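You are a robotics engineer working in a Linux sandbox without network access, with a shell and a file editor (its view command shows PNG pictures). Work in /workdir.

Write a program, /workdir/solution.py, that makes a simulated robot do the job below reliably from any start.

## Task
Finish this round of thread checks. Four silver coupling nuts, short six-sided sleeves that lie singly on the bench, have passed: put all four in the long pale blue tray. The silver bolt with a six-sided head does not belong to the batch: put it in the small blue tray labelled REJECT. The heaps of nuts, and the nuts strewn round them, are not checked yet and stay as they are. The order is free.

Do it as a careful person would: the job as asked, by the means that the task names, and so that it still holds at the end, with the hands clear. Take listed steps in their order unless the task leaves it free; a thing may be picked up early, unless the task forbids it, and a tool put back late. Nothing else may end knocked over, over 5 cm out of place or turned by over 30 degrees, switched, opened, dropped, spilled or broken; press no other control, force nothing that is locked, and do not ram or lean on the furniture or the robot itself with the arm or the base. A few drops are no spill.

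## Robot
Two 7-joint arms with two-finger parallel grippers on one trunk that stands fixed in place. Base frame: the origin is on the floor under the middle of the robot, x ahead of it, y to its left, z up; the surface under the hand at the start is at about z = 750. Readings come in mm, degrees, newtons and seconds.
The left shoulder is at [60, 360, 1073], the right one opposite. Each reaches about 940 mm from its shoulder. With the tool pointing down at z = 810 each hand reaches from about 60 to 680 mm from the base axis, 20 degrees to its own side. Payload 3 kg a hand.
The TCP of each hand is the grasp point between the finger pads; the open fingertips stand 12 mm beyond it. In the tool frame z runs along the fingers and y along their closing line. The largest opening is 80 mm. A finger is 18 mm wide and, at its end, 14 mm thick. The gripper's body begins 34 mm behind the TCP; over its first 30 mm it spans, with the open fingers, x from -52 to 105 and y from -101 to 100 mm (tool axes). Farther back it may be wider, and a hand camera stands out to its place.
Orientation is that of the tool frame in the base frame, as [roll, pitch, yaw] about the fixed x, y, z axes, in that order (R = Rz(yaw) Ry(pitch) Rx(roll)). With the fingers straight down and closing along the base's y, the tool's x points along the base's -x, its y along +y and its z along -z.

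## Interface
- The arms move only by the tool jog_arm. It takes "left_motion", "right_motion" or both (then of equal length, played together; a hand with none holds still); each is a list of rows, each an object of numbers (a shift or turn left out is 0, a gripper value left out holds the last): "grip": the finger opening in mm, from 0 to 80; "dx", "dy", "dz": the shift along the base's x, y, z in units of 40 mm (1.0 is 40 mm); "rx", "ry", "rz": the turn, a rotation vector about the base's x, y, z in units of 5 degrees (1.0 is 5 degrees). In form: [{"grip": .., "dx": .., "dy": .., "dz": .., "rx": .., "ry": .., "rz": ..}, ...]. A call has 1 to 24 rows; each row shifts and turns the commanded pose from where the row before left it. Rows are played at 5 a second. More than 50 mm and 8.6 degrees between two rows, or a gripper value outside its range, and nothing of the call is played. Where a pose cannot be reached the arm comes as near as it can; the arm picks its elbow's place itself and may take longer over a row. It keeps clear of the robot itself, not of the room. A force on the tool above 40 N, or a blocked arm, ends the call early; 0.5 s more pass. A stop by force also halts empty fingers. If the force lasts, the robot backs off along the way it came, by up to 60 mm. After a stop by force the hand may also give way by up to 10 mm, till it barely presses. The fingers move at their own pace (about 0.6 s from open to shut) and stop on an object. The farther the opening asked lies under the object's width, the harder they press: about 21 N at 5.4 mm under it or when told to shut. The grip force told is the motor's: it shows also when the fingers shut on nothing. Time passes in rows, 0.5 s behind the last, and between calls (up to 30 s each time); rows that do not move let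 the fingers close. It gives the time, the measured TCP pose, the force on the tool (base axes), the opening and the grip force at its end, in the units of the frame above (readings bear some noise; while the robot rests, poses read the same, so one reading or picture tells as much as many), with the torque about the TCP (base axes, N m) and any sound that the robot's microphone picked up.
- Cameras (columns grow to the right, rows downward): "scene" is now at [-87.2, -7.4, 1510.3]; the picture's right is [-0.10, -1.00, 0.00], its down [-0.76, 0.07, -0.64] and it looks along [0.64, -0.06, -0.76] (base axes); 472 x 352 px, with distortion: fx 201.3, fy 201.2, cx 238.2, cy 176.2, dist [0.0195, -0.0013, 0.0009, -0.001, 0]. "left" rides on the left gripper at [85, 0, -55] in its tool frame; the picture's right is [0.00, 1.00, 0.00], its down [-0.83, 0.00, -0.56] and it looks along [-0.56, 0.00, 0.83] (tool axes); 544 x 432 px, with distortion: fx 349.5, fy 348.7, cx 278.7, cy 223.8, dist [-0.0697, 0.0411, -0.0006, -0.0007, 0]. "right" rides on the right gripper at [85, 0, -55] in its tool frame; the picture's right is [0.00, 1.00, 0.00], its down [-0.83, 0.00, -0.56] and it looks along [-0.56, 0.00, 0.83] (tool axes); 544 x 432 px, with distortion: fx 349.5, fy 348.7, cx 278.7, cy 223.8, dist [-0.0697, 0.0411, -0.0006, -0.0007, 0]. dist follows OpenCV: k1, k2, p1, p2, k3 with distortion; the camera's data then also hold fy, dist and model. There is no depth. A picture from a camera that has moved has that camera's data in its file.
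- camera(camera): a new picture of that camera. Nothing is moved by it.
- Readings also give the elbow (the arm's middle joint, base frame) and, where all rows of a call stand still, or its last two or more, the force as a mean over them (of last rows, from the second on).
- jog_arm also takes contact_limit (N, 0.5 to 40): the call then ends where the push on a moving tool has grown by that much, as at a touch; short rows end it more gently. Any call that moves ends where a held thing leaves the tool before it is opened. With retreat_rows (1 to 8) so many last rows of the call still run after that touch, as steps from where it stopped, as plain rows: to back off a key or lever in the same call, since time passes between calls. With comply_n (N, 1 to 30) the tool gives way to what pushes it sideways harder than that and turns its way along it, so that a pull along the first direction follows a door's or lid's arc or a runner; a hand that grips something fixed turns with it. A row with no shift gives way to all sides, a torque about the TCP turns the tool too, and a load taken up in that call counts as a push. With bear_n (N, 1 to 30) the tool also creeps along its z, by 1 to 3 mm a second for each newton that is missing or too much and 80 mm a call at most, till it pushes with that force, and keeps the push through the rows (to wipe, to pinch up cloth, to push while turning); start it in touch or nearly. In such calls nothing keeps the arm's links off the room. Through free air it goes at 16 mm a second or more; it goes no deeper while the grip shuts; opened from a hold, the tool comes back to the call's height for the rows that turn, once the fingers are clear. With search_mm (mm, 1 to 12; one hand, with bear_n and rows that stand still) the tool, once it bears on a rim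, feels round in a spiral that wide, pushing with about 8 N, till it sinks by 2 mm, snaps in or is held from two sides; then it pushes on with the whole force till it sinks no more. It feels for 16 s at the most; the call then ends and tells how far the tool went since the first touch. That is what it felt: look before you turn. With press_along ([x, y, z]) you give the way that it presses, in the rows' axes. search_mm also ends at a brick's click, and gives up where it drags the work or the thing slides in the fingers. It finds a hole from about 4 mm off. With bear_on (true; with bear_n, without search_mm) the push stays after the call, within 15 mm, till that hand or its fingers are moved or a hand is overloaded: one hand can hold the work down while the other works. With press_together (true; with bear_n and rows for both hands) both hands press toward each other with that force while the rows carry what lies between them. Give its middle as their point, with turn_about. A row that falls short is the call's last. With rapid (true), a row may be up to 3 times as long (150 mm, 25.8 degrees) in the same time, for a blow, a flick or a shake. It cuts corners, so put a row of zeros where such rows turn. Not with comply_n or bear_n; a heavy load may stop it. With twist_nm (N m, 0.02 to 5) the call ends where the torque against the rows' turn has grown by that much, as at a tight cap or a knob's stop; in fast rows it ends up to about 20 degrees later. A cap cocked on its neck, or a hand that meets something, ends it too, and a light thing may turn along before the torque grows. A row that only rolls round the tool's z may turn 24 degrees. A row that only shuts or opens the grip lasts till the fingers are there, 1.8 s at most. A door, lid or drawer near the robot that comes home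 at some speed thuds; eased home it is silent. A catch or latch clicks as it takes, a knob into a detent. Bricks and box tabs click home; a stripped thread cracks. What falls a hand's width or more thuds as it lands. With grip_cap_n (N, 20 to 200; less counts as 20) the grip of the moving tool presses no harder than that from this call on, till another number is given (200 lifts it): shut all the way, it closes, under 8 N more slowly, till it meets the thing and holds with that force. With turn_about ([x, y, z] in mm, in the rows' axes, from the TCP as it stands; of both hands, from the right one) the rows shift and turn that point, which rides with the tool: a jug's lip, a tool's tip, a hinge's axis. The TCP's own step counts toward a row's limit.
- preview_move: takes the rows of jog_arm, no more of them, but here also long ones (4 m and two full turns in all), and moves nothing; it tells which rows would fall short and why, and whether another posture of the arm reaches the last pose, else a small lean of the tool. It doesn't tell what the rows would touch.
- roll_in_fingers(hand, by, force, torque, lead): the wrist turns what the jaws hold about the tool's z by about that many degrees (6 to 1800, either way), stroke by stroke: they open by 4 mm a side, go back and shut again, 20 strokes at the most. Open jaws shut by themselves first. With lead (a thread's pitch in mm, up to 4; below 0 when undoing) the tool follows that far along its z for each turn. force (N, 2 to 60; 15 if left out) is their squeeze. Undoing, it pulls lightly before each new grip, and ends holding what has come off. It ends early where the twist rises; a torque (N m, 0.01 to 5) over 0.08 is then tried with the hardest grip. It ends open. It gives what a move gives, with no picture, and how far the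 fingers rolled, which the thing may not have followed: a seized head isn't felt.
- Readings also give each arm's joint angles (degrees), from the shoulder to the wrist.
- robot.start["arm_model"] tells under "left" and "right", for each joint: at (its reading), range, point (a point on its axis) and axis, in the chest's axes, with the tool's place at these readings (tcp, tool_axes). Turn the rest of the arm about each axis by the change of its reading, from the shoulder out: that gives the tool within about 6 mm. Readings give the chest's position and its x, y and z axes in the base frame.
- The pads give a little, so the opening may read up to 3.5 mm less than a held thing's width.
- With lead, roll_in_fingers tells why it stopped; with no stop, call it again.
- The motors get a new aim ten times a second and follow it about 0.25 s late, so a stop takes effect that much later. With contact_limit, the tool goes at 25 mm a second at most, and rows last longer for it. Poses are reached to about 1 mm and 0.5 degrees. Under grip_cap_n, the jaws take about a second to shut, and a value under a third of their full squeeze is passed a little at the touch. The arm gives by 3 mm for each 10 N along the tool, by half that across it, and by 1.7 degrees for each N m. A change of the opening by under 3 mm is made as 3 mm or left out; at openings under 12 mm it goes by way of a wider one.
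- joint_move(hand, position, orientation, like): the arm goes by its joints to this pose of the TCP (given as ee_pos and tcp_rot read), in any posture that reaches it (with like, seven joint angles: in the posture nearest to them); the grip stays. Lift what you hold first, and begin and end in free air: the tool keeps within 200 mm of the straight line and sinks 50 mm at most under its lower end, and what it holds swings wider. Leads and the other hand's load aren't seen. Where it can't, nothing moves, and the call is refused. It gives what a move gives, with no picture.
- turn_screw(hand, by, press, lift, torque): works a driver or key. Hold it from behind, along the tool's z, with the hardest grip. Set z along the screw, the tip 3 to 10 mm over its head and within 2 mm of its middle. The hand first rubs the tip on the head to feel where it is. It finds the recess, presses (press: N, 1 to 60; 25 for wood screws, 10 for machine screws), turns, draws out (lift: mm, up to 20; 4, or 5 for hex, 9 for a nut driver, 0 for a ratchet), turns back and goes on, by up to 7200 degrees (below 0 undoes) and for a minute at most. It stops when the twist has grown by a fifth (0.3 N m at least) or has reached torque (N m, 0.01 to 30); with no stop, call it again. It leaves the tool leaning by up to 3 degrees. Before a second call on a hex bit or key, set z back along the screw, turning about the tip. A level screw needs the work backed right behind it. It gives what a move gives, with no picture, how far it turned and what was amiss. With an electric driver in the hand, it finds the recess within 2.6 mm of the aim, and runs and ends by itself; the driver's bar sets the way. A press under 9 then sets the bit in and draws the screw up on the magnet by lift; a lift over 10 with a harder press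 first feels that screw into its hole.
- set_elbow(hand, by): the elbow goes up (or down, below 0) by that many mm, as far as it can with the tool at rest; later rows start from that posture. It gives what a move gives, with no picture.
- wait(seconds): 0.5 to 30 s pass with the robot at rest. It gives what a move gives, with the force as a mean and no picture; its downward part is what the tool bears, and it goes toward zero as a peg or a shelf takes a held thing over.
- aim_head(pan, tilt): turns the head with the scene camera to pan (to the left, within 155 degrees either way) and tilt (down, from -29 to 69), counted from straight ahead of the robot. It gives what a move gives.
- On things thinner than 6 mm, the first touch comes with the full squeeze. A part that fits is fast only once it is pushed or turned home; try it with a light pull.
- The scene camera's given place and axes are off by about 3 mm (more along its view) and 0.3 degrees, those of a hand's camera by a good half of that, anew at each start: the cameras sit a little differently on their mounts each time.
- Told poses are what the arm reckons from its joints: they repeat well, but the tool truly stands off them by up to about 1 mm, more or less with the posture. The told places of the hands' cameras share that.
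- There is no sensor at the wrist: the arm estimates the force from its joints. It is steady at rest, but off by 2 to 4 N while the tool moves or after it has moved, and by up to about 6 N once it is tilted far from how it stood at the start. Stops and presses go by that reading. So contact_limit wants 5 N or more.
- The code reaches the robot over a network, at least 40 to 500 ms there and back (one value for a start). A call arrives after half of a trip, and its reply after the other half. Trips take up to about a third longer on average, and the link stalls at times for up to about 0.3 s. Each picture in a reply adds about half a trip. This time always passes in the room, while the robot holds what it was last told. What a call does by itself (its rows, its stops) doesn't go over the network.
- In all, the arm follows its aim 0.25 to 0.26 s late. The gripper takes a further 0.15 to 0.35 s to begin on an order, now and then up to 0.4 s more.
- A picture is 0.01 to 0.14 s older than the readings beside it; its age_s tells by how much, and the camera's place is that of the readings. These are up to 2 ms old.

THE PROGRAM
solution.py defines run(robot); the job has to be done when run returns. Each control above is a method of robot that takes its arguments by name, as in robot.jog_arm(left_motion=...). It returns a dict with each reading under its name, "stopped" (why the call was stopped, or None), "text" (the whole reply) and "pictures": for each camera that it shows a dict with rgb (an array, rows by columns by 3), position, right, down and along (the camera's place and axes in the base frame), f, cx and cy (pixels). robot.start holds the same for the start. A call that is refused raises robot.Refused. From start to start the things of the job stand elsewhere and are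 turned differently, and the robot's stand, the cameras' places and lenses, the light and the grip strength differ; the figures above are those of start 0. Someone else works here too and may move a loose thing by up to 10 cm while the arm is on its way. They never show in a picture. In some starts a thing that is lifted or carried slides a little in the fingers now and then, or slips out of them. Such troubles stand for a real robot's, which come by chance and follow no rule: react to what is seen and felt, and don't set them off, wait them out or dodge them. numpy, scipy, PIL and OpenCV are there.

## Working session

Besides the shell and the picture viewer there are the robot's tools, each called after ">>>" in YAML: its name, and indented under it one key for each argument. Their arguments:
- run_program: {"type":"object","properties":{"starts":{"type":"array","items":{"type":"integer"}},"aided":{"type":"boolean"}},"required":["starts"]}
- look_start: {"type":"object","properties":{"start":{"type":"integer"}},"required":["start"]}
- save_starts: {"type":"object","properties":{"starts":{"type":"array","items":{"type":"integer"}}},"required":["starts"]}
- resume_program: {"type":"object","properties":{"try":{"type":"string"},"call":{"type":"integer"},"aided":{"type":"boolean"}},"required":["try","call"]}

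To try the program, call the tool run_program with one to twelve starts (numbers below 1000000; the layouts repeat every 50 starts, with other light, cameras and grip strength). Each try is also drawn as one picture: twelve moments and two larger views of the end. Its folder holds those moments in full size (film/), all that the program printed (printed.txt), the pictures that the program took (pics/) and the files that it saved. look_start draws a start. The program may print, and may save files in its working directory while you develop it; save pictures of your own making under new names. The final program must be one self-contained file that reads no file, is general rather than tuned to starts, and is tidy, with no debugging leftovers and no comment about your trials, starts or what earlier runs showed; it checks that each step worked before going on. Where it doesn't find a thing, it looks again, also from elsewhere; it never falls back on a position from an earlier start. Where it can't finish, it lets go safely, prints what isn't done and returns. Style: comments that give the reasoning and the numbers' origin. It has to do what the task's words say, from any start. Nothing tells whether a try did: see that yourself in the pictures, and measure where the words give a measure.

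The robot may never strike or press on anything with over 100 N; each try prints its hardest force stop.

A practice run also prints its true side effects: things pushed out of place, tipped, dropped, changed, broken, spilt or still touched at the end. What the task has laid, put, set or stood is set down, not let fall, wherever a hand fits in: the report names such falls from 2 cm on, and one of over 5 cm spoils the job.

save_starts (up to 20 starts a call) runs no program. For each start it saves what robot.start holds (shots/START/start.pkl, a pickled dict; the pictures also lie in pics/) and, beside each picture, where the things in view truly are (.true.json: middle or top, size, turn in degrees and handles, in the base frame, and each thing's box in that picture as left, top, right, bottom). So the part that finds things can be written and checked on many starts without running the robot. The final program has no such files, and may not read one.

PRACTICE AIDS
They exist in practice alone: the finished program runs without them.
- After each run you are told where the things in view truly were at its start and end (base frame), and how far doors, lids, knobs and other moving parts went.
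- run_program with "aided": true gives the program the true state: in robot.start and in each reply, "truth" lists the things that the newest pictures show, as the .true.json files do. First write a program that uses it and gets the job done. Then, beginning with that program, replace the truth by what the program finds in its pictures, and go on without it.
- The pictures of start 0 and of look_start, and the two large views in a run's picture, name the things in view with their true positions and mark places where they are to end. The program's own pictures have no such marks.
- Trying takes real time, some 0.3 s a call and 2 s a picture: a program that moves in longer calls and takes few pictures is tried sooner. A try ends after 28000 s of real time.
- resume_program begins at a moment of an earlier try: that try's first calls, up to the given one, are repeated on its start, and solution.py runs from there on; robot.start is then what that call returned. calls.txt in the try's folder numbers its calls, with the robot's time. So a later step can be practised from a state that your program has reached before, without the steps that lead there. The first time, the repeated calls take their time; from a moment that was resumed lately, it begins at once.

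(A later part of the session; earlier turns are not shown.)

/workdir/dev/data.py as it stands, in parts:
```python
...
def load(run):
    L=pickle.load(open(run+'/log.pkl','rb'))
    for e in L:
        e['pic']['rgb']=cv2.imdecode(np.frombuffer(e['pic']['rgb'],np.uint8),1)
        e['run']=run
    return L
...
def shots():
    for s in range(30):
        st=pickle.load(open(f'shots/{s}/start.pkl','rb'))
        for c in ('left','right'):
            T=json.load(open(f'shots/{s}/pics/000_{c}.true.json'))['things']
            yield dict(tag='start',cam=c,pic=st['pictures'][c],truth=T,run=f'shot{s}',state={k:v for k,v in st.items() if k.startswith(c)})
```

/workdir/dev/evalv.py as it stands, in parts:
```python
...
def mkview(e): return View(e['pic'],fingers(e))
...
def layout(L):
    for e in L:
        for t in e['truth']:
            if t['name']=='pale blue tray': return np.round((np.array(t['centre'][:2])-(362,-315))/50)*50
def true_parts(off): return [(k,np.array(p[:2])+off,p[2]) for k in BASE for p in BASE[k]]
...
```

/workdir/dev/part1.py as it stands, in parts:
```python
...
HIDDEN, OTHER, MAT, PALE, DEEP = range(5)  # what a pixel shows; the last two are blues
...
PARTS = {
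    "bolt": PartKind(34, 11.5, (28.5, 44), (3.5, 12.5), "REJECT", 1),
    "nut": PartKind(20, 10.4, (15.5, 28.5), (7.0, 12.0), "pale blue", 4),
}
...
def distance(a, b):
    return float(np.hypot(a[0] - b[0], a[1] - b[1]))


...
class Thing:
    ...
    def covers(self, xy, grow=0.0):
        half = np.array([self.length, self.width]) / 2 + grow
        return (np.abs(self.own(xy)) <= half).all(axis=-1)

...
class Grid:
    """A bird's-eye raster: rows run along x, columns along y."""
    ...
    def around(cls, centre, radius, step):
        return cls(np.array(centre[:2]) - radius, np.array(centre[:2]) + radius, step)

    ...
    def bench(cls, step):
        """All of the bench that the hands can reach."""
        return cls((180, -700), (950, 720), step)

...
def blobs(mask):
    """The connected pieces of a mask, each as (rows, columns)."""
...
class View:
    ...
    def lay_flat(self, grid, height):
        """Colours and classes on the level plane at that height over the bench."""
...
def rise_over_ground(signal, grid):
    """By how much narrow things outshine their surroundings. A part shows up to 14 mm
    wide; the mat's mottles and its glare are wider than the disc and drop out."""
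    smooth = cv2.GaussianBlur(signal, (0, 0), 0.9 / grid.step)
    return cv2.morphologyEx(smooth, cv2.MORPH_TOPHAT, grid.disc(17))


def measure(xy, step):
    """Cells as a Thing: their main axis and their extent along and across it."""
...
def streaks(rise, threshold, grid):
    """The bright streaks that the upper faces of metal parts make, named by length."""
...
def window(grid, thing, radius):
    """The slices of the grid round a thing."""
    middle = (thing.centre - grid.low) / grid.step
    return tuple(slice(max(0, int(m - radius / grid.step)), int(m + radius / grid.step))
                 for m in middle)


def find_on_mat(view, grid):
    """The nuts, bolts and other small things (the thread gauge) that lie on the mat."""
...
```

```bash
cd /workdir && ls -la . dev runs && cat dev/part1.py
```

```text
.:
total 36
drwxr-xr-x  7 agent agent 4096 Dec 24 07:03 .
drwxr-xr-x 22 root  root  4096 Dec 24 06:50 ..
drwxr-xr-x  2 agent agent 4096 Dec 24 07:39 dev
drwxr-xr-x  2 agent agent 4096 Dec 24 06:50 pics
drwxr-xr-x 22 agent agent 4096 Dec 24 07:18 runs
drwxr-xr-x 32 agent agent 4096 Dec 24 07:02 shots
-rw-r--r--  1 agent agent 6560 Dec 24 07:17 solution.py
drwxr-xr-x  3 agent agent 4096 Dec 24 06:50 start0

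dev:
total 6600
drwxr-xr-x 2 agent agent    4096 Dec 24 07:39 .
drwxr-xr-x 7 agent agent    4096 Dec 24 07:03 ..
-rw-r--r-- 1 agent agent    5605 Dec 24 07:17 aided1.py
-rw-r--r-- 1 agent agent    6560 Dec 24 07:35 aided2.py
-rw-r--r-- 1 agent agent    1698 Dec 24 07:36 cols.py
-rw-r--r-- 1 agent agent    1683 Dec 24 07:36 data.py
-rw-r--r-- 1 agent agent    3236 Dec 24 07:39 evalv.py
-rw-r--r-- 1 agent agent 2496935 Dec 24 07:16 m.png
-rw-r--r-- 1 agent agent 3050000 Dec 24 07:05 m2.png
-rw-r--r-- 1 agent agent     552 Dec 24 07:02 mont.py
-rw-r--r-- 1 agent agent 1145934 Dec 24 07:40 p.png
-rw-r--r-- 1 agent agent   14585 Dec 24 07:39 part1.py
-rw-r--r-- 1 agent agent    1056 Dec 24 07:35 patches.py

runs:
total 88
drwxr-xr-x 22 agent agent 4096 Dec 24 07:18 .
drwxr-xr-x  7 agent agent 4096 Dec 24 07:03 ..
drwxr-xr-x  3 agent agent 4096 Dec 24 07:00 002_start1
drwxr-xr-x  4 agent agent 4096 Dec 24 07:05 004_start3
drwxr-xr-x  4 agent agent 4096 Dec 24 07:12 005_start0
drwxr-xr-x  4 agent agent 4096 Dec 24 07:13 005_start1
drwxr-xr-x  4 agent agent 4096 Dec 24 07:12 005_start10
drwxr-xr-x  4 agent agent 4096 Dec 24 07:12 005_start11
drwxr-xr-x  4 agent agent 4096 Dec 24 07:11 005_start12
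drwxr-xr-x  4 agent agent 4096 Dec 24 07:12 005_start2
drwxr-xr-x  4 agent agent 4096 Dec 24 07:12 005_start4
drwxr-xr-x  4 agent agent 4096 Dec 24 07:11 005_start5
drwxr-xr-x  4 agent agent 4096 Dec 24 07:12 005_start6
drwxr-xr-x  4 agent agent 4096 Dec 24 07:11 005_start7
drwxr-xr-x  4 agent agent 4096 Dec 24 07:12 005_start8
drwxr-xr-x  4 agent agent 4096 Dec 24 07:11 005_start9
drwxr-xr-x  4 agent agent 4096 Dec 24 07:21 006_start20
drwxr-xr-x  4 agent agent 4096 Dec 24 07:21 006_start23
drwxr-xr-x  4 agent agent 4096 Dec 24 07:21 006_start26
drwxr-xr-x  4 agent agent 4096 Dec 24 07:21 006_start27
drwxr-xr-x  4 agent agent 4096 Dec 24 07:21 006_start28
drwxr-xr-x  4 agent agent 4096 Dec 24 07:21 006_start58
"""Puts the four loose coupling nuts in the pale blue tray and the bolt in the REJECT tray.

The hand cameras survey the bench from above. Each loose part is then looked at
from close by, gripped with the fingertips on the mat, carried low and set down by
touch. A step that fails leads to a new survey, so a part that has been moved or
has slipped is simply found again. Lengths are in mm and angles in degrees.
"""
from dataclasses import dataclass, replace

import cv2
import numpy as np
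from scipy.spatial.transform import Rotation

# ------------------------------------------------------------------ the workplace

BENCH_Z = 750.0     # as given; the fingers feel for the true height at every grip
TRAY_FLOOR = 4.0    # height of a tray's floor over the bench
RIM_WIDTH = 11.0
TALL_HEIGHT = 210.0  # the bagged foam blocks at the back, the tallest things on the bench
BAG_SLACK = 20.0     # a clear bag stands about this far out from the foam that shows

HIDDEN, OTHER, MAT, PALE, DEEP = range(5)  # what a pixel shows; the last two are blues


@dataclass(frozen=True)
class TrayKind:
    length: float
    width: float
    height: float
    slope: float      # how far the floor's edge lies inside the rim's outer edge
    colour: int
    slots: tuple = ()  # places for parts along the middle line, from right to left


# The three trays, as measured. The slots lie 43 apart: half a nut (10), the opened
# finger next to it (28.5 from its own slot) and 4.5 of air.
TRAYS = {
    "parts": TrayKind(359, 279, 50, 30, DEEP),
    "pale blue": TrayKind(241, 108, 40, 20, PALE, (-64.5, -21.5, 21.5, 64.5)),
    "REJECT": TrayKind(146, 126, 45, 27, DEEP, (0.0,)),
}


@dataclass(frozen=True)
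class PartKind:
    length: float
    width: float       # at its widest
    seen_length: tuple  # range of its bright streak in a picture, blur included
    side_grip: tuple   # range of openings when it is held by its sides
    tray: str
    count: int


# A nut is 9 across flats and 10.4 across corners; the bolt has a 6 mm shank and a
# head of 10 to 11.5. The pads give, so an opening reads up to 1.7 under these.
PARTS = {
    "bolt": PartKind(34, 11.5, (28.5, 44), (3.5, 12.5), "REJECT", 1),
    "nut": PartKind(20, 10.4, (15.5, 28.5), (7.0, 12.0), "pale blue", 4),
}
PART_HEIGHT = 9.0


def unit(heading):
    return np.array([np.cos(np.radians(heading)), np.sin(np.radians(heading))])


def fold(angle, middle=0.0):
    """The angle of the same line (so modulo 180) that lies nearest to `middle`."""
    return (angle - middle + 90.0) % 180.0 - 90.0 + middle


def distance(a, b):
    return float(np.hypot(a[0] - b[0], a[1] - b[1]))


@dataclass(eq=False)
class Thing:
    """Something on the bench with a rectangular outline."""
    kind: str
    centre: np.ndarray
    heading: float  # of its long side
    length: float
    width: float

    def axes(self):
        return np.array([unit(self.heading), unit(self.heading + 90)])

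    def own(self, xy):
        """Bench points as (along, across) from its centre."""
        return (np.asarray(xy) - self.centre) @ self.axes().T

    def covers(self, xy, grow=0.0):
        half = np.array([self.length, self.width]) / 2 + grow
        return (np.abs(self.own(xy)) <= half).all(axis=-1)

    def corners(self, grow=0.0):
        half = np.array([self.length, self.width]) / 2 + grow
        return self.centre + (half * [[1, 1], [-1, 1], [-1, -1], [1, -1]]) @ self.axes()

    def outline(self, height, grow=0.0):
        """Points round it, 4 mm apart, at that height over the bench."""
        corners = self.corners(grow)
        xy = np.vstack([np.linspace(a, b, int(distance(a, b) / 4) + 2)
                        for a, b in zip(corners, np.roll(corners, 1, axis=0))])
        return np.c_[xy, np.full(len(xy), BENCH_Z + height)]


# ------------------------------------------------------------------------ seeing

class Grid:
    """A bird's-eye raster: rows run along x, columns along y."""

    def __init__(self, low, high, step):
        self.low, self.step = np.array(low, float), step
        ticks = [np.arange(a, b, step, dtype=np.float32) for a, b in zip(low, high)]
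        self.xy = np.stack(np.meshgrid(*ticks, indexing="ij"), axis=-1)

    @classmethod
    def around(cls, centre, radius, step):
        return cls(np.array(centre[:2]) - radius, np.array(centre[:2]) + radius, step)

    @classmethod
    def bench(cls, step):
        """All of the bench that the hands can reach."""
        return cls((180, -700), (950, 720), step)

    def disc(self, diameter):
        cells = int(diameter / self.step) | 1
        return cv2.getStructuringElement(cv2.MORPH_ELLIPSE, (cells, cells))


def blobs(mask):
    """The connected pieces of a mask, each as (rows, columns)."""
    count, labels, stats, _ = cv2.connectedComponentsWithStats(mask.astype(np.uint8))
    for i in range(1, count):
        left, top, width, height = stats[i, :4]
        rows, columns = np.nonzero(labels[top:top + height, left:left + width] == i)
        yield rows + top, columns + left


def hull_of(shape, rows, columns):
    hull = cv2.convexHull(np.c_[columns, rows].astype(np.int32))
    return cv2.fillConvexPoly(np.zeros(shape, np.uint8), hull, 1) > 0


class View:
    """One picture of a hand camera, with each pixel classed by its colour."""

    def __init__(self, picture, fingers):
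        self.camera = picture
        self.rgb = picture["rgb"].astype(np.float32)
        red, green, blue = cv2.split(cv2.GaussianBlur(self.rgb, (0, 0), 1.2))
        # Ratios hold under any brightness. The green excess is over 0.19 on the mat and
        # under 0.04 on grey things; the blue excess is 0.12 to 0.42 on the pale tray and
        # 0.5 to 0.65 on the others. The 10 keeps the grain of black pixels out of both.
        green_excess = (green - (red + blue) / 2) / (green + 10)
        blue_excess = (blue - green) / (blue + 10)
        mat = green_excess > 0.12
        self.mat_level = float(np.median(green[mat])) if mat.any() else 80.0
        lit = blue > 1.1 * self.mat_level  # the shadow under a blue tray is blue too
        self.labels = np.full(mat.shape, OTHER, np.uint8)
        self.labels[mat] = MAT
        self.labels[lit & (blue_excess > 0.09) & (blue > 1.2 * red)] = PALE
        # What lies within a deep blue rim (a label, a heap of nuts) belongs to that tray.
        for rows, columns in blobs(lit & (blue_excess > 0.46)):
            if len(rows) > 300:
                self.labels[hull_of(mat.shape, rows, columns) & ~mat] = DEEP
        for corners in fingers:
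            columns, rows = self.pixels(corners).T
            self.labels[hull_of(mat.shape, rows, columns)] = HIDDEN

    def pixels(self, points):
        """Where base-frame points show, as (column, row), by OpenCV's lens model."""
        c = self.camera
        axes = np.array([c["right"], c["down"], c["along"]], np.float32)
        local = (points - c["position"]).astype(np.float32) @ axes.T
        depth = np.maximum(local[..., 2], 1.0)
        x, y = local[..., 0] / depth, local[..., 1] / depth
        k1, k2, p1, p2, k3 = (float(k) for k in c["dist"])
        r2 = np.minimum(x * x + y * y, 1.5)  # past the corners the polynomial may fold back
        radial = 1 + r2 * (k1 + r2 * (k2 + r2 * k3))
        cross = 2 * np.clip(x * y, -1, 1)
        u = x * radial + p1 * cross + p2 * (r2 + 2 * np.minimum(x * x, r2))
        v = y * radial + p2 * cross + p1 * (r2 + 2 * np.minimum(y * y, r2))
        return np.stack([c["f"] * u + c["cx"], c["fy"] * v + c["cy"]], axis=-1)

    def lay_flat(self, grid, height):
        """Colours and classes on the level plane at that height over the bench."""
        z = np.full(grid.xy.shape[:2] + (1,), BENCH_Z + height, np.float32)
        where = self.pixels(np.concatenate([grid.xy, z], axis=-1))
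        where = np.clip(where, -50, 5000).astype(np.float32)
        rgb = cv2.remap(self.rgb, where, None, cv2.INTER_LINEAR,
                        borderMode=cv2.BORDER_REPLICATE)
        return rgb, cv2.remap(self.labels, where, None, cv2.INTER_NEAREST)


def rise_over_ground(signal, grid):
    """By how much narrow things outshine their surroundings. A part shows up to 14 mm
    wide; the mat's mottles and its glare are wider than the disc and drop out."""
    smooth = cv2.GaussianBlur(signal, (0, 0), 0.9 / grid.step)
    return cv2.morphologyEx(smooth, cv2.MORPH_TOPHAT, grid.disc(17))


def measure(xy, step):
    """Cells as a Thing: their main axis and their extent along and across it."""
    centre = xy.mean(axis=0)
    (xx, xy_), (_, yy) = np.cov(xy.T)
    thing = Thing("other", centre, np.degrees(np.arctan2(2 * xy_, xx - yy)) / 2, 0, 0)
    along = thing.own(xy)[:, 0]
    length = float(np.ptp(along)) + step
    middle = centre + unit(thing.heading) * (along.min() + along.max()) / 2
    return Thing("other", middle, thing.heading, length, len(xy) * step ** 2 / length)


def streaks(rise, threshold, grid):
    """The bright streaks that the upper faces of metal parts make, named by length."""
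    bright = cv2.morphologyEx((rise > threshold).astype(np.uint8), cv2.MORPH_CLOSE, grid.disc(3))
    for cells in blobs(bright):
        values = rise[cells]
        # Cut at about half its own brightness, so that blur does not add to its size.
        core = values > max(threshold, 0.45 * np.percentile(values, 75))
        if not 30 < core.sum() * grid.step ** 2 < 1200:
            continue
        thing = measure(grid.xy[cells][core], grid.step)
        if 2.5 < thing.width < 14 and np.percentile(values, 75) > 1.5 * threshold:
            for name, kind in PARTS.items():
                if kind.seen_length[0] <= thing.length < kind.seen_length[1]:
                    thing.kind = name
        yield thing


def window(grid, thing, radius):
    """The slices of the grid round a thing."""
    middle = (thing.centre - grid.low) / grid.step
    return tuple(slice(max(0, int(m - radius / grid.step)), int(m + radius / grid.step))
                 for m in middle)


def find_on_mat(view, grid):
    """The nuts, bolts and other small things (the thread gauge) that lie on the mat."""
    rgb, labels = view.lay_flat(grid, PART_HEIGHT - 1.5)
    # The mat has least red and steel has all colours alike, so red gives most contrast.
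    rise = rise_over_ground(rgb[..., 0], grid)
    threshold = 0.17 * view.mat_level
    rise[labels == HIDDEN] = 0

    # The gauge's silver ends and its lettering could pass for parts. With its black
    # handle it is one piece of 89 mm, far longer than the bolt.
    solid = ((labels == OTHER) | (rise > threshold)) & (labels != DEEP)
    rods = [measure(grid.xy[cells], grid.step) for cells in blobs(solid)
            if 250 < len(cells[0]) * grid.step ** 2 < 2000]
    rods = [replace(rod, width=12) for rod in rods if 55 < rod.length < 120 and 5 < rod.width < 17]

    found = list(rods)
    for thing in streaks(rise, threshold, grid):
        near = window(grid, thing, 50)
        xy, seen = grid.xy[near], labels[near]
        ring = seen[thing.covers(xy, 11) & ~thing.covers(xy, 5)]
        whole = not (seen[thing.covers(xy, 4)] == HIDDEN).any()
        if (thing.kind in PARTS and whole and np.mean(ring == MAT) > 0.65
                and not any(rod.covers(thing.centre, 3) for rod in rods)):
            found.append(thing)
    return found


def find_in_tray(view, tray):
    """What lies on a tray's floor. Steel shows there by its lack of blue."""
    grid = Grid.around(tray.centre, 130, 0.7)
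    rgb, labels = view.lay_flat(grid, TRAY_FLOOR + PART_HEIGHT - 2)
    floor = tray.covers(grid.xy, 4 - TRAYS[tray.kind].slope) & (labels != HIDDEN)
    if not floor.any():
        return []
    rise = rise_over_ground(0.6 * rgb[..., 0] - rgb[..., 2], grid) * floor
    return list(streaks(rise, 0.075 * float(np.median(rgb[..., 2][floor])), grid))


def fit_tray(name, views, taken=(), last=None):
    """The place where a tray's outline, at the height of its rim, holds most of its
    colour and least of anything else, or None. Cells that no view shows count for
    nothing, so part of a tray will do when there is a `last` place to start from."""
    kind = TRAYS[name]
    grid = Grid.bench(4.0) if last is None else Grid.around(last.centre, 270, 2.5)
    labels = np.array([view.lay_flat(grid, kind.height)[1] for view in views])
    seen = (labels != HIDDEN).sum(axis=0)
    votes = ((2 * (labels == kind.colour).sum(axis=0) - seen) / np.maximum(seen, 1))
    for other in taken:
        votes[other.covers(grid.xy, 15) & (seen > 0)] = -1

    # The score is in parts of the tray's area. Where the views leave the place open,
    # a slight pull (1 % for 100 mm or for 45 degrees) keeps it at the last one.
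    pull = 0 if last is None else 1e-4 * np.linalg.norm(grid.xy - last.centre, axis=-1)
    reach = np.ceil(np.hypot(kind.length, kind.width) / 2 / grid.step) * grid.step
    stamp = Grid.around((0, 0), reach + grid.step, grid.step)
    best, best_score = None, -np.inf
    for heading in np.arange(0, 180, 2.0):
        tray = Thing(name, np.zeros(2), heading, kind.length, kind.width)
        inside = tray.covers(stamp.xy).astype(np.float32)
        score = cv2.filter2D(votes.astype(np.float32), -1, inside / inside.sum(),
                             borderType=cv2.BORDER_CONSTANT) - pull
        if last is not None:
            score -= 0.01 * abs(fold(heading - last.heading)) / 45
        if score.max() > best_score:
            best_score = score.max()
            best = replace(tray, centre=grid.xy[score >= best_score - 2e-4].mean(axis=0))
    inside = best.covers(grid.xy)
    shown = inside & (seen > 0)
    if shown.sum() < (0.6 if last is None else 0.15) * inside.sum():
        return None
    return best if np.mean(votes[shown] > 0) > 0.75 else None


def find_tall(views):
    """Points on the sides of whatever hides a large patch of the mat and is no tray."""
    grid = Grid.bench(5.0)
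    labels = np.array([view.lay_flat(grid, 0)[1] for view in views])
    mat = cv2.morphologyEx((labels == MAT).any(axis=0).astype(np.uint8),
                           cv2.MORPH_OPEN, grid.disc(25))
    if not mat.any():
        return np.zeros((0, 3))
    covered = (labels.max(axis=0) == OTHER) & hull_of(mat.shape, *np.nonzero(mat))
    tall = cv2.morphologyEx(covered.astype(np.uint8), cv2.MORPH_OPEN, grid.disc(55))
    tall = cv2.dilate(tall, grid.disc(2 * BAG_SLACK))
    edge = grid.xy[tall > cv2.erode(tall, grid.disc(15))]
    return np.vstack([np.c_[edge, np.full(len(edge), BENCH_Z + height)]
                      for height in np.arange(TALL_HEIGHT, 0, -35)])
```

```bash
cd /workdir && cat dev/evalv.py dev/data.py && cat dev/aided2.py
```

```text
import sys,itertools,time,importlib; sys.path.insert(0,'dev')
from data import *
from part1 import *
def fingers(e):
    c=e['cam']; st=e['state']; R=Rotation.from_euler('xyz',st[c+'_tcp_rot'],degrees=True); w=st[c+'_width']/2
    out=[]
    for s in (1,-1):
        P=[(x,s*y,z) for x in (-12,12) for y,z in ((w-4,14),(w+18,14),(w-4,-30),(w+32,-30))]
        out.append(R.apply(P)+st[c+'_ee_pos'])
    return out
def mkview(e): return View(e['pic'],fingers(e))
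BASE={'nut':[(380,-50,140),(520,0,0),(400,60,40),(500,120,100)],'bolt':[(363,179,0)]}
def layout(L):
    for e in L:
        for t in e['truth']:
            if t['name']=='pale blue tray': return np.round((np.array(t['centre'][:2])-(362,-315))/50)*50
def true_parts(off): return [(k,np.array(p[:2])+off,p[2]) for k in BASE for p in BASE[k]]
if __name__=='__main__':
    groups=[load(r) for r in sorted(glob.glob('runs/005_*')+glob.glob('runs/006_*'))]
    sh=list(shots()); groups+=[sh[i:i+2] for i in range(0,60,2)]
    stat={}; bad=[]
    for L in groups:
        off=layout(L); TP=true_parts(off)
        for i,e in enumerate(L):
            if e['tag'] not in('survey','hover','start','final'): continue
            v=mkview(e); c=e['cam']; p=e['state'][c+'_ee_pos']
            g=Grid.around(p,170,.7) if e['tag']=='hover' else Grid.bench(1.)
            F=find_on_mat(v,g); got=set()
            for f in F:
                if f.kind=='other':
                    if distance(f.centre,off+(419,400))>30: bad.append(('rod',e,f))
                    else: stat.setdefault((e['tag'],'gauge'),[]).append([f.length,f.width,0,0,0])
                    continue
                if f.centre[1]<off[1]-315-180: continue
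                j=min(range(5),key=lambda j:distance(TP[j][1],f.centre)); k,c0,h=TP[j]
                if distance(c0,f.centre)>14 or e['tag']=='final': bad.append(('FP',e,f)); continue
                got.add(j)
                if k!=f.kind: bad.append(('class',e,f))
                d=Thing('',c0,h,0,0).own(f.centre)
                tag=e['tag'] if e['tag']!='hover' else ('hover' if distance(p,c0)<10 else 'aside')
                stat.setdefault((tag,k),[]).append([f.length,f.width,d[0],d[1],fold(f.heading-h)])
            for j,(k,c0,h) in enumerate(TP):
                uv=project(e['pic'],[*c0,755])
                listed=any(distance(t['centre'],c0)<3 for t in e['truth'])
                if j not in got and e['tag']!='final' and (listed or e['tag']!='hover') and 25<uv[0]<520 and 25<uv[1]<290 and (np.array([*c0,755])-e['pic']['position'])@e['pic']['along']>0:
                    bad.append(('miss',e,Thing(k,c0,h,0,0)))
    np.set_printoptions(suppress=True,precision=1,linewidth=150)
    for k in sorted(stat):
        a=np.array(stat[k]); print(k,len(a),'min',a.min(0),'med',np.median(a,0),'max',a.max(0))
    import collections; print(collections.Counter((b[0],b[1]['tag']) for b in bad))
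    ims=[]
    for why,e,f in bad[:48]:
        im=patch(e['pic'],f.centre,757.5,45,.6)[:,:,::-1].copy()
        cv2.putText(im,f"{why} {f.kind} {e['tag'][:4]}",(2,12),0,.42,(0,255,255),1); cv2.putText(im,f"{e['run'][-9:]} {f.length:.0f}x{f.width:.0f}",(2,145),0,.42,(0,255,255),1); ims.append(im)
    if ims: cv2.imwrite('dev/p.png',mont(ims,10))
import pickle,cv2,numpy as np,glob
def load(run):
    L=pickle.load(open(run+'/log.pkl','rb'))
    for e in L:
        e['pic']['rgb']=cv2.imdecode(np.frombuffer(e['pic']['rgb'],np.uint8),1)
        e['run']=run
    return L
def mont(ims,cols):
    ims=list(ims)
    while len(ims)%cols: ims.append(np.zeros_like(ims[0]))
    return np.vstack([np.hstack(ims[i:i+cols]) for i in range(0,len(ims),cols)])
def label(im,t):
    im=np.ascontiguousarray(im); cv2.putText(im,str(t),(5,18),0,.55,(0,255,255),2); return im
def allruns(pat=('runs/005_*','runs/006_*')):
    for p in pat:
        for r in sorted(glob.glob(p)):
            yield from load(r)
def project(pic,P):
    d=np.asarray(P,float)-pic['position']
    z=d@pic['along']; x=d@pic['right']/z; y=d@pic['down']/z
    k1,k2,p1,p2,k3=pic['dist']; r2=x*x+y*y; s=1+r2*(k1+r2*(k2+r2*k3))
    return np.stack([pic['f']*(x*s+2*p1*x*y+p2*(r2+2*x*x))+pic['cx'],pic['fy']*(y*s+p1*(r2+2*y*y)+2*p2*x*y)+pic['cy']],-1)
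def patch(pic,c,z,half,step,yaw=0,img=None):
    a=np.arange(-half,half,step); U,V=np.meshgrid(a,a,indexing='ij')
    cs,sn=np.cos(np.radians(yaw)),np.sin(np.radians(yaw))
    P=np.stack([c[0]+U*cs-V*sn,c[1]+U*sn+V*cs,0*U+z],-1)
    m=project(pic,P).astype(np.float32)
    return cv2.remap(pic['rgb'] if img is None else img,m[...,0],m[...,1],cv2.INTER_LINEAR)
import json
def shots():
    for s in range(30):
        st=pickle.load(open(f'shots/{s}/start.pkl','rb'))
        for c in ('left','right'):
            T=json.load(open(f'shots/{s}/pics/000_{c}.true.json'))['things']
            yield dict(tag='start',cam=c,pic=st['pictures'][c],truth=T,run=f'shot{s}',state={k:v for k,v in st.items() if k.startswith(c)})
import numpy as np, pickle, cv2
from scipy.spatial.transform import Rotation as Rot
NUTHAND='right'
LOG=open('dbg.txt','w')
def say(*a): print(*a,file=LOG,flush=True)
SH={'left':np.array([60,360,1073.]),'right':np.array([60,-360,1073.])}
def lean(h,p):
    d=np.array(p)-SH[h]; r=np.hypot(d[0],d[1])
    a=np.radians(np.arange(-30,30.1,.25))
    w=np.hypot(r+207*np.sin(a)-88*np.cos(a),d[2]+207*np.cos(a)+88*np.sin(a))
    cost=np.abs(a)+10*np.maximum(0,np.maximum(232-w,w-695))
    a=a[np.argmin(cost)]
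    return a*np.array([-d[1],d[0],0])/r
def ori(h,p,yaw):
    return Rot.from_rotvec(lean(h,p))*Rot.from_euler('xyz',[180,0,180+yaw],degrees=True)

class B:
    def __init__(s,robot):
        s.r=robot; s.last=robot.start; s.log=[]; s.yaw={'left':0,'right':0}
    def pose(s,h):
        return np.array(s.last[h+'_ee_pos']),Rot.from_euler('xyz',s.last[h+'_tcp_rot'],degrees=True)
    def rows(s,h,p,yaw,grip=None,step=40):
        p0,R0=s.pose(h); p=np.array(p,float); y0=s.yaw[h]
        n=int(max(1,np.ceil(np.linalg.norm(p-p0)/step),np.ceil(abs(yaw-y0)/7)))
        while True:
            rows=[]; q,Q=p0,R0
            for i in range(1,n+1):
                q2=p0+(p-p0)*i/n; Q2=ori(h,q2,y0+(yaw-y0)*i/n)
                d=(q2-q)/40; w=np.degrees((Q2*Q.inv()).as_rotvec())/5
                rows.append(dict(dx=d[0],dy=d[1],dz=d[2],rx=w[0],ry=w[1],rz=w[2]))
                if grip is not None: rows[-1]['grip']=grip
                q,Q=q2,Q2
            if max(np.linalg.norm([r['rx'],r['ry'],r['rz']]) for r in rows)<1.65 or n>60: return rows
            n+=1
    def move(s,h,p,yaw,grip=None,step=40,**k):
        rows=s.rows(h,p,yaw,grip,step)
        for i in range(0,len(rows),24):
            s.last=s.r.jog_arm(**{h+'_motion':rows[i:i+24]},**k)
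            if s.last['stopped']: break
        s.yaw[h]=yaw
        e=np.linalg.norm(s.pose(h)[0]-p)
        bad=(s.last['stopped'] or e>4) and 'contact_limit' not in k
        say('BAD' if bad else '   ',s.last['time_s'],h,np.round(p),round(yaw),round(np.degrees(np.linalg.norm(lean(h,p)))),'->',s.last[h+'_ee_pos'],(s.last['stopped'] or '')[:150],s.last[h+'_width'],np.round(s.last[h+'_joint angles']).astype(int),np.round(s.last[h+'_elbow']).astype(int))
        return s.last['stopped']
    def pic(s,c,tag):
        r=s.r.camera(camera=c)
        p=dict(r['pictures'][c]); p['rgb']=cv2.imencode('.png',p['rgb'])[1].tobytes()
        s.log.append(dict(tag=tag,cam=c,pic=p,truth=r['truth'],state={k:v for k,v in s.last.items() if k.startswith(c)},t=s.last['time_s']))
        return r['truth']

def near(T,name,c):
    L=[t for t in T if name in t['name']]
    return min(L,key=lambda t:np.hypot(t['centre'][0]-c[0],t['centre'][1]-c[1])) if L else None

def run(robot):
    b=B(robot)
    try: job(b)
    finally: pickle.dump(b.log,open('log.pkl','wb'))

def survey(b,tag):
    T={}
    for yl,yr in ((160,-300),(400,-80)):
        b.move('right',[320,min(yr,-220),1060],0,grip=80)
        b.move('left',[320,yl,1060],0,grip=80)
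        b.move('right',[320,yr,1060],0,grip=80)
        for h in ('left','right'):
            for t in b.pic(h,tag): T[tuple(t['centre'])]=t
    return list(T.values())
PARK={'left':[380,500,1060],'right':[300,-680,1100]}
def job(b):
    T=survey(b,'survey')
    r=b.r.preview_move(left_motion=[dict(dx=2),dict(dx=20)]); say(r)
    r=b.r.preview_move(left_motion=[dict(dx=2)]); say(r)
    nuts=sorted([t for t in T if t['name']=='coupling nut'],key=lambda t:t['centre'][1])
    bolt=near(T,'bolt',(0,0)); rej=near(T,'reject',(0,0)); pale=near(T,'pale',(0,0))
    b.move('right',PARK['right'],0)
    todo=[('left',bolt,rej,(0,0))]+[(NUTHAND,t,pale,o) for t,o in zip(nuts,((-10,-35),(10,-5),(-10,25),(10,55)))]
    for h,t,tray,off in todo:
        for attempt in range(5):
            c=t['centre']; az=np.degrees(np.arctan2(c[1]-SH[h][1],c[0]-60))
            yaw=t['yaw']+(90 if t is bolt else 0); mid=az*.7
            yaw=(yaw-mid+90)%180-90+mid
            b.move(h,[c[0],c[1],850],yaw,grip=36)
            t2=near(b.pic(h,'hover'),t['name'],c)
            if t2 is None or np.hypot(*np.subtract(t2['centre'],c)[:2])>3:
                say('MOVED at hover',t['name'],c,t['yaw'],t2 and (t2['centre'],t2['yaw']),b.last['time_s'])
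                b.move(h,[c[0]-60,c[1],980],0)
                t=near(b.pic(h,'high'),t['name'],c); say('  now',t['centre'],t['yaw'],t['tilt']); continue
            b.move(h,[c[0],c[1],773],yaw,step=20)
            b.move(h,[c[0],c[1],758],yaw,step=1.2,contact_limit=5)
            z=b.pose(h)[0][2]
            b.move(h,[c[0],c[1],z+.5],yaw,grip=0)
            say('GRASP',t['name'],'touch',z,'width',b.last[h+'_width'],b.last['time_s'])
            zc=tray['foot_top_z'][1]+12+9
            st=b.move(h,[c[0],c[1],zc],yaw,step=15)
            b.pic(h,'held')
            g=np.array(tray['centre'][:2])+off
            ty=0
            if not st and tray is pale: st=b.move(h,[g[0],pale['centre'][1]+170,zc],ty,step=35)
            if not st: st=b.move(h,[g[0],g[1],zc],ty,step=35)
            if st or b.last[h+'_width']<2:
                say('LOST',b.last['text'].split('\n')[-2:],b.last[h+'_ee_pos'],b.last[h+'_width'])
                p=b.pose(h)[0]
                b.move(h,[p[0]-30,p[1],950],0,grip=30)
                t=near(b.pic(h,'high'),t['name'],p); say('  now',t['centre'],t['yaw'],t['tilt'])
                if np.hypot(*np.subtract(t['centre'],tray['centre'])[:2])<60: break
                continue
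            t2=near(b.pic(h,'overtray'),tray['name'],g)
            if t2 is not None and np.hypot(*np.subtract(t2['centre'],tray['centre'])[:2])>2:
                say('TRAY MOVED',tray['centre'],t2['centre'],t2['yaw']); tray.update(t2)
                g=np.array(tray['centre'][:2])+off
                b.move(h,[g[0],g[1],zc],ty,step=35)
            b.move(h,[g[0],g[1],790],ty,step=15)
            b.move(h,[g[0],g[1],760],ty,step=1.5,contact_limit=5)
            p=b.pose(h)[0]; say('SET',p,b.last[h+'_width'],round(np.degrees(np.linalg.norm(lean(h,p)))))
            b.move(h,p+[0,0,2],ty)
            b.move(h,p+[0,0,2],ty,grip=b.last[h+'_width']+9)
            b.move(h,[p[0],p[1],820],ty,step=20)
            b.move(h,[tray['centre'][0],tray['centre'][1],900],ty,grip=80)
            b.pic(h,'after')
            break
        if tray is rej and NUTHAND=='right': b.move('left',PARK['left'],0)
        elif tray is pale:
            p=b.pose(h)[0]; b.move(h,[p[0],p[1]+150,900],0)
    b.move('left',[330,250,1060],0)
    b.move('right',[330,-200,1060],0)
    b.pic('left','final'); b.pic('right','final')
```

View /workdir/dev/p.png

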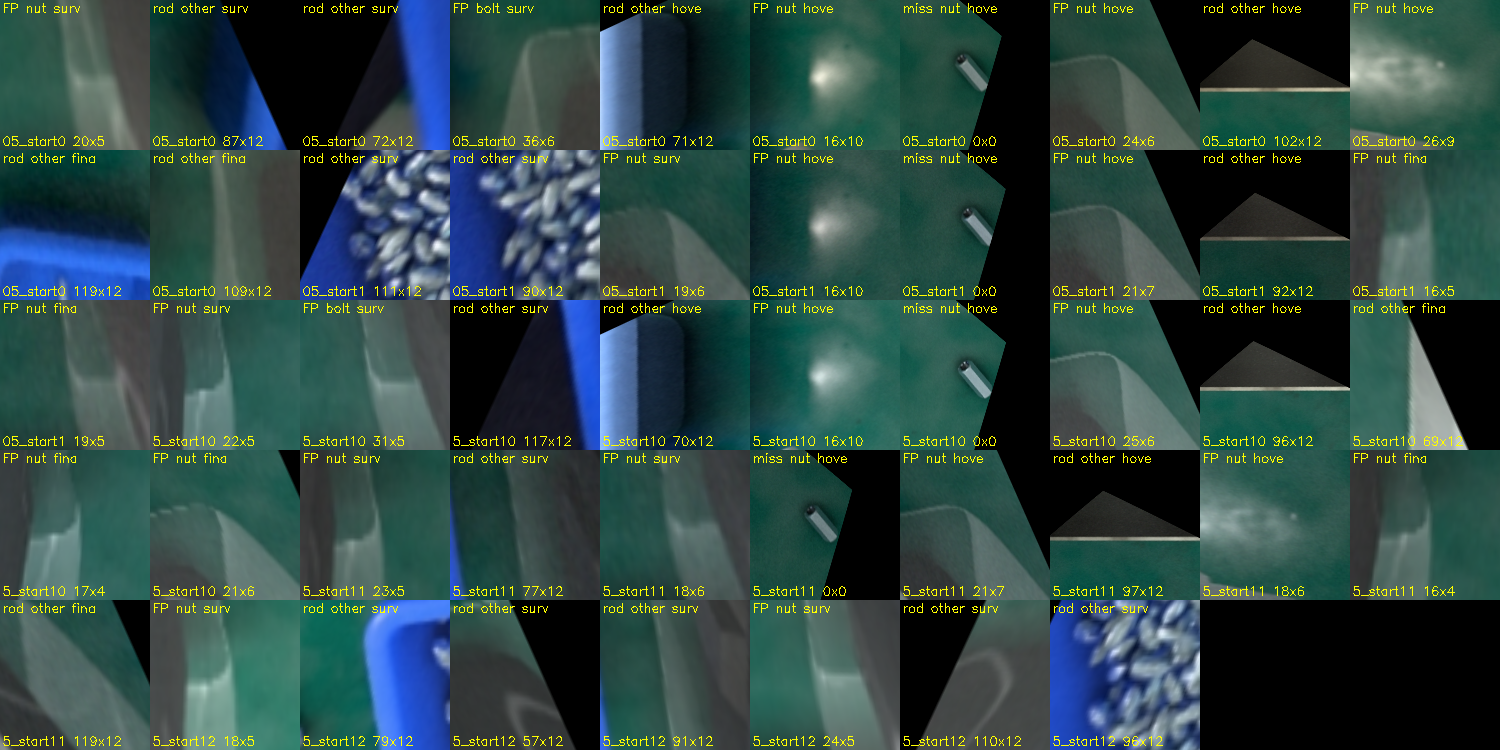

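View /workdir/start0/pics/000_scene.png

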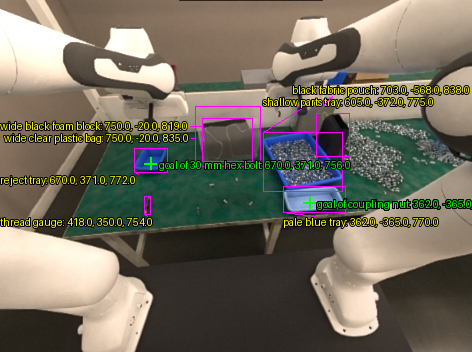

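```bash
cd /workdir && cat > dev/feat.py <<'EOF'
import sys; sys.path.insert(0,'dev')
from evalv import *
groups=[load(r) for r in sorted(glob.glob('runs/005_*')+glob.glob('runs/006_*'))]
sh=list(shots()); groups+=[sh[i:i+2] for i in range(0,60,2)]
rows=[]
for L in groups:
    off=layout(L); TP=true_parts(off)
    for e in L:
        if e['tag'] not in('survey','hover','start','final'): continue
        v=mkview(e); c=e['cam']; p=e['state'][c+'_ee_pos']
        g=Grid.around(p,170,.7) if e['tag']=='hover' else Grid.bench(1.)
        rgb,labels=v.lay_flat(g,7.5)
        rise=rise_over_ground(rgb[...,0],g)
        matred=np.median(v.rgb[...,0][v.labels==MAT])
        for f in find_on_mat(v,g):
            if f.centre[1]<off[1]-315-180: continue
            near=window(g,f,80); xy=g.xy[near]; C=rgb[near]; lab=labels[near]
            ring=f.covers(xy,11)&~f.covers(xy,5)&(lab!=HIDDEN); core=f.covers(xy,0); edge=f.covers(xy,4)
            if f.kind=='other': ok=distance(f.centre,off+(419,400))<30
            else: ok=min(distance(t[1],f.centre) for t in TP)<14 and e['tag']!='final'
            if not ring.any(): continue
            R=C[...,0];G=C[...,1]; ge=(G-(R+C[...,2])/2)/(G+10)
            rows.append((f.kind=='other',ok,'hover' if e['tag']=='hover' else 'far',[np.percentile(rise[near][core],75)/v.mat_level,(np.percentile(R[ring],85)-np.percentile(R[ring],15))/v.mat_level,(np.median(R[ring])-matred)/v.mat_level,np.percentile(ge[ring],15),np.percentile(G[edge],5)/np.median(G[ring]),np.mean(lab[ring]==MAT),np.median(ge[core]),(np.percentile(R[core],75)-np.percentile(R[ring],85))/v.mat_level]))
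pickle.dump(rows,open('dev/feat.pkl','wb'))
np.set_printoptions(suppress=True,precision=2,linewidth=150)
print('rise ringspread ringred ringge dark matfrac corege contrast')
for rod in (False,True):
  for tag in('hover','far'):
    for ok in (True,False):
        a=np.array([r[3] for r in rows if r[0]==rod and r[1]==ok and r[2]==tag])
        if not len(a): continue
        print('rod' if rod else 'part',tag,ok,len(a))
        for q in (0,5,50,95,100): print('   ',q,np.percentile(a,q,axis=0))
EOF
time python dev/feat.py
```

```text
rise ringspread ringred ringge dark matfrac corege contrast
part hover True 147
    0 [ 0.63  0.13 -0.14  0.22  0.26  0.99  0.01  0.48]
    5 [ 0.71  0.14 -0.12  0.24  0.32  1.    0.02  0.63]
    50 [1.24 0.24 0.03 0.28 0.57 1.   0.05 1.18]
    95 [1.68 0.39 0.16 0.34 0.67 1.   0.07 1.6 ]
    100 [2.06 0.41 0.19 0.35 0.75 1.   0.09 1.91]
part hover False 20
    0 [0.26 0.29 0.15 0.08 0.78 0.74 0.04 0.08]
    5 [0.36 0.35 0.15 0.08 0.8  0.76 0.06 0.08]
    50 [0.42 0.68 0.37 0.11 0.9  0.84 0.1  0.14]
    95 [0.8  0.99 0.61 0.18 1.02 1.   0.12 1.11]
    100 [0.91 1.05 0.68 0.21 1.04 1.   0.12 1.26]
part far True 305
    0 [ 0.62  0.12 -0.15  0.21  0.43  0.95 -0.04  0.57]
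    5 [ 0.73  0.14 -0.1   0.24  0.54  1.    0.01  0.71]
    50 [1.07 0.21 0.03 0.28 0.69 1.   0.06 1.04]
    95 [1.56 0.38 0.14 0.33 0.81 1.   0.1  1.49]
    100 [1.77 0.44 0.22 0.37 0.88 1.   0.12 1.79]
part far False 91
    0 [ 0.23  0.18 -0.04  0.03  0.12  0.66  0.02 -0.  ]
    5 [0.27 0.4  0.12 0.07 0.82 0.75 0.09 0.05]
    50 [0.34 0.61 0.24 0.12 0.92 0.85 0.12 0.17]
    95 [0.41 0.72 0.53 0.15 0.96 1.   0.15 0.3 ]
    100 [1.27 0.79 0.58 0.29 0.98 1.   0.18 1.35]
rod hover False 37
    0 [ 0.01  0.06 -0.37 -0.31  0.25  0.57 -0.01 -0.4 ]
    5 [ 0.01  0.07 -0.31 -0.04  0.28  0.65  0.02 -0.13]
    50 [0.03 0.2  0.01 0.15 0.43 0.99 0.05 0.01]
    95 [0.2  0.61 0.65 0.22 1.04 1.   0.11 0.66]
    100 [0.74 0.66 0.7  0.32 1.09 1.   0.18 0.7 ]
rod far True 63
    0 [ 0.53  0.11 -0.11  0.28  0.06  0.92  0.03  0.37]
    5 [ 0.56  0.11 -0.1   0.29  0.09  1.    0.05  0.43]
    50 [ 0.62  0.15 -0.06  0.33  0.17  1.    0.11  0.53]
    95 [ 0.71  0.2  -0.03  0.36  0.28  1.    0.17  0.63]
    100 [ 0.72  0.22 -0.01  0.38  0.32  1.    0.19  0.77]
rod far False 56
    0 [ 0.    0.04 -0.32 -0.47  0.06  0.   -0.17 -1.58]
    5 [ 0.01  0.07 -0.17 -0.41  0.32  0.   -0.16 -0.32]
    50 [ 0.06  0.3   0.13 -0.07  0.75  0.65  0.01  0.09]
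    95 [0.7  1.28 0.54 0.26 1.02 1.   0.12 1.18]
    100 [0.79 1.4  1.28 0.29 1.06 1.   0.12 1.42]
real	0m59.813s
user	0m58.706s
sys	0m5.671s
```

```bash
cd /workdir && python - <<'EOF'
import re
s=open('dev/part1.py').read()
a=s.index('    # The gauge\'s silver ends and its lettering')
b=s.index('def find_in_tray')
new='''    def stands_out(thing):
        """Whole in view, with mat round it, and brighter than that by 0.3 of the mat's
        level: steel gives 0.4 or more, glare and the creases of a bag about 0.15."""
        near = window(grid, thing, 75)
        xy, seen, red = grid.xy[near], labels[near], rgb[near][..., 0]
        ring = thing.covers(xy, 11) & ~thing.covers(xy, 5)
        if (seen[thing.covers(xy, 4)] == HIDDEN).any() or np.mean(seen[ring] == MAT) < 0.55:
            return False
        ground = np.percentile(red[ring & np.isin(seen, (MAT, OTHER))], 85)
        return np.percentile(red[thing.covers(xy)], 75) - ground > 0.3 * view.mat_level

    # The gauge's silver ends and its lettering could pass for parts. With its black
    # handle it is one piece of 89 mm, far longer than the bolt.
    solid = ((labels == OTHER) | (rise > threshold)) & (labels != DEEP)
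    rods = [measure(grid.xy[cells], grid.step) for cells in blobs(solid)
            if 250 < len(cells[0]) * grid.step ** 2 < 2000]
    rods = [replace(rod, width=12) for rod in rods if 55 < rod.length < 120 and 5 < rod.width < 17]
    rods = [rod for rod in rods if stands_out(rod)]
    return rods + [thing for thing in streaks(rise, threshold, grid)
                   if thing.kind in PARTS and stands_out(thing)
                   and not any(rod.covers(thing.centre, 3) for rod in rods)]


'''
open('dev/part1.py','w').write(s[:a]+new+s[b:])
EOF
time python dev/evalv.py
```

```text
('aside', 'nut') 58 min [ 15.8   3.1  -9.5  -5.2 -78. ] med [21.4 10.7 -0.2  0.3 -1.5] max [31.4 13.4  9.8 10.7  2.8]
('final', 'gauge') 18 min [91. 12.  0.  0.  0.] med [92. 12.  0.  0.  0.] max [94. 12.  0.  0.  0.]
('hover', 'bolt') 18 min [36.5  4.7 -2.9 -2.6  1.3] med [37.2  4.9  1.1 -0.2  2. ] max [37.9  5.2  3.5  2.5  2.3]
('hover', 'nut') 72 min [20.3  5.8 -4.  -3.7 -6. ] med [21.1  6.5 -0.6 -0.   0. ] max [22.1 10.1  4.8  3.6  4.5]
('start', 'bolt') 1 min [36.   5.3  0.5 -0.  -0.2] med [36.   5.3  0.5 -0.  -0.2] max [36.   5.3  0.5 -0.  -0.2]
('start', 'gauge') 4 min [91. 12.  0.  0.  0.] med [91. 12.  0.  0.  0.] max [92. 12.  0.  0.  0.]
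('start', 'nut') 67 min [20.   5.8 -4.5 -6.2 -6.7] med [21.2  6.8 -0.3  0.2  0.4] max [22.9 10.6  3.5  5.3  6.3]
('survey', 'bolt') 45 min [35.1  4.6 -4.4 -5.2 -3.5] med [37.1  5.8  1.  -0.2  1.6] max [39.   7.   4.5  4.   7.9]
('survey', 'gauge') 34 min [91. 12.  0.  0.  0.] med [92. 12.  0.  0.  0.] max [94. 12.  0.  0.  0.]
('survey', 'nut') 192 min [ 20.1   5.5  -5.6  -5.3 -12.2] med [21.7  8.7 -0.1  0.1  0.3] max [26.1 11.9  4.4  7.4 13. ]
Counter({('miss', 'hover'): 12, ('FP', 'hover'): 9, ('FP', 'start'): 9, ('class', 'hover'): 5, ('FP', 'survey'): 3, ('rod', 'hover'): 1})
real	0m32.057s
user	0m31.388s
sys	0m3.123s
```

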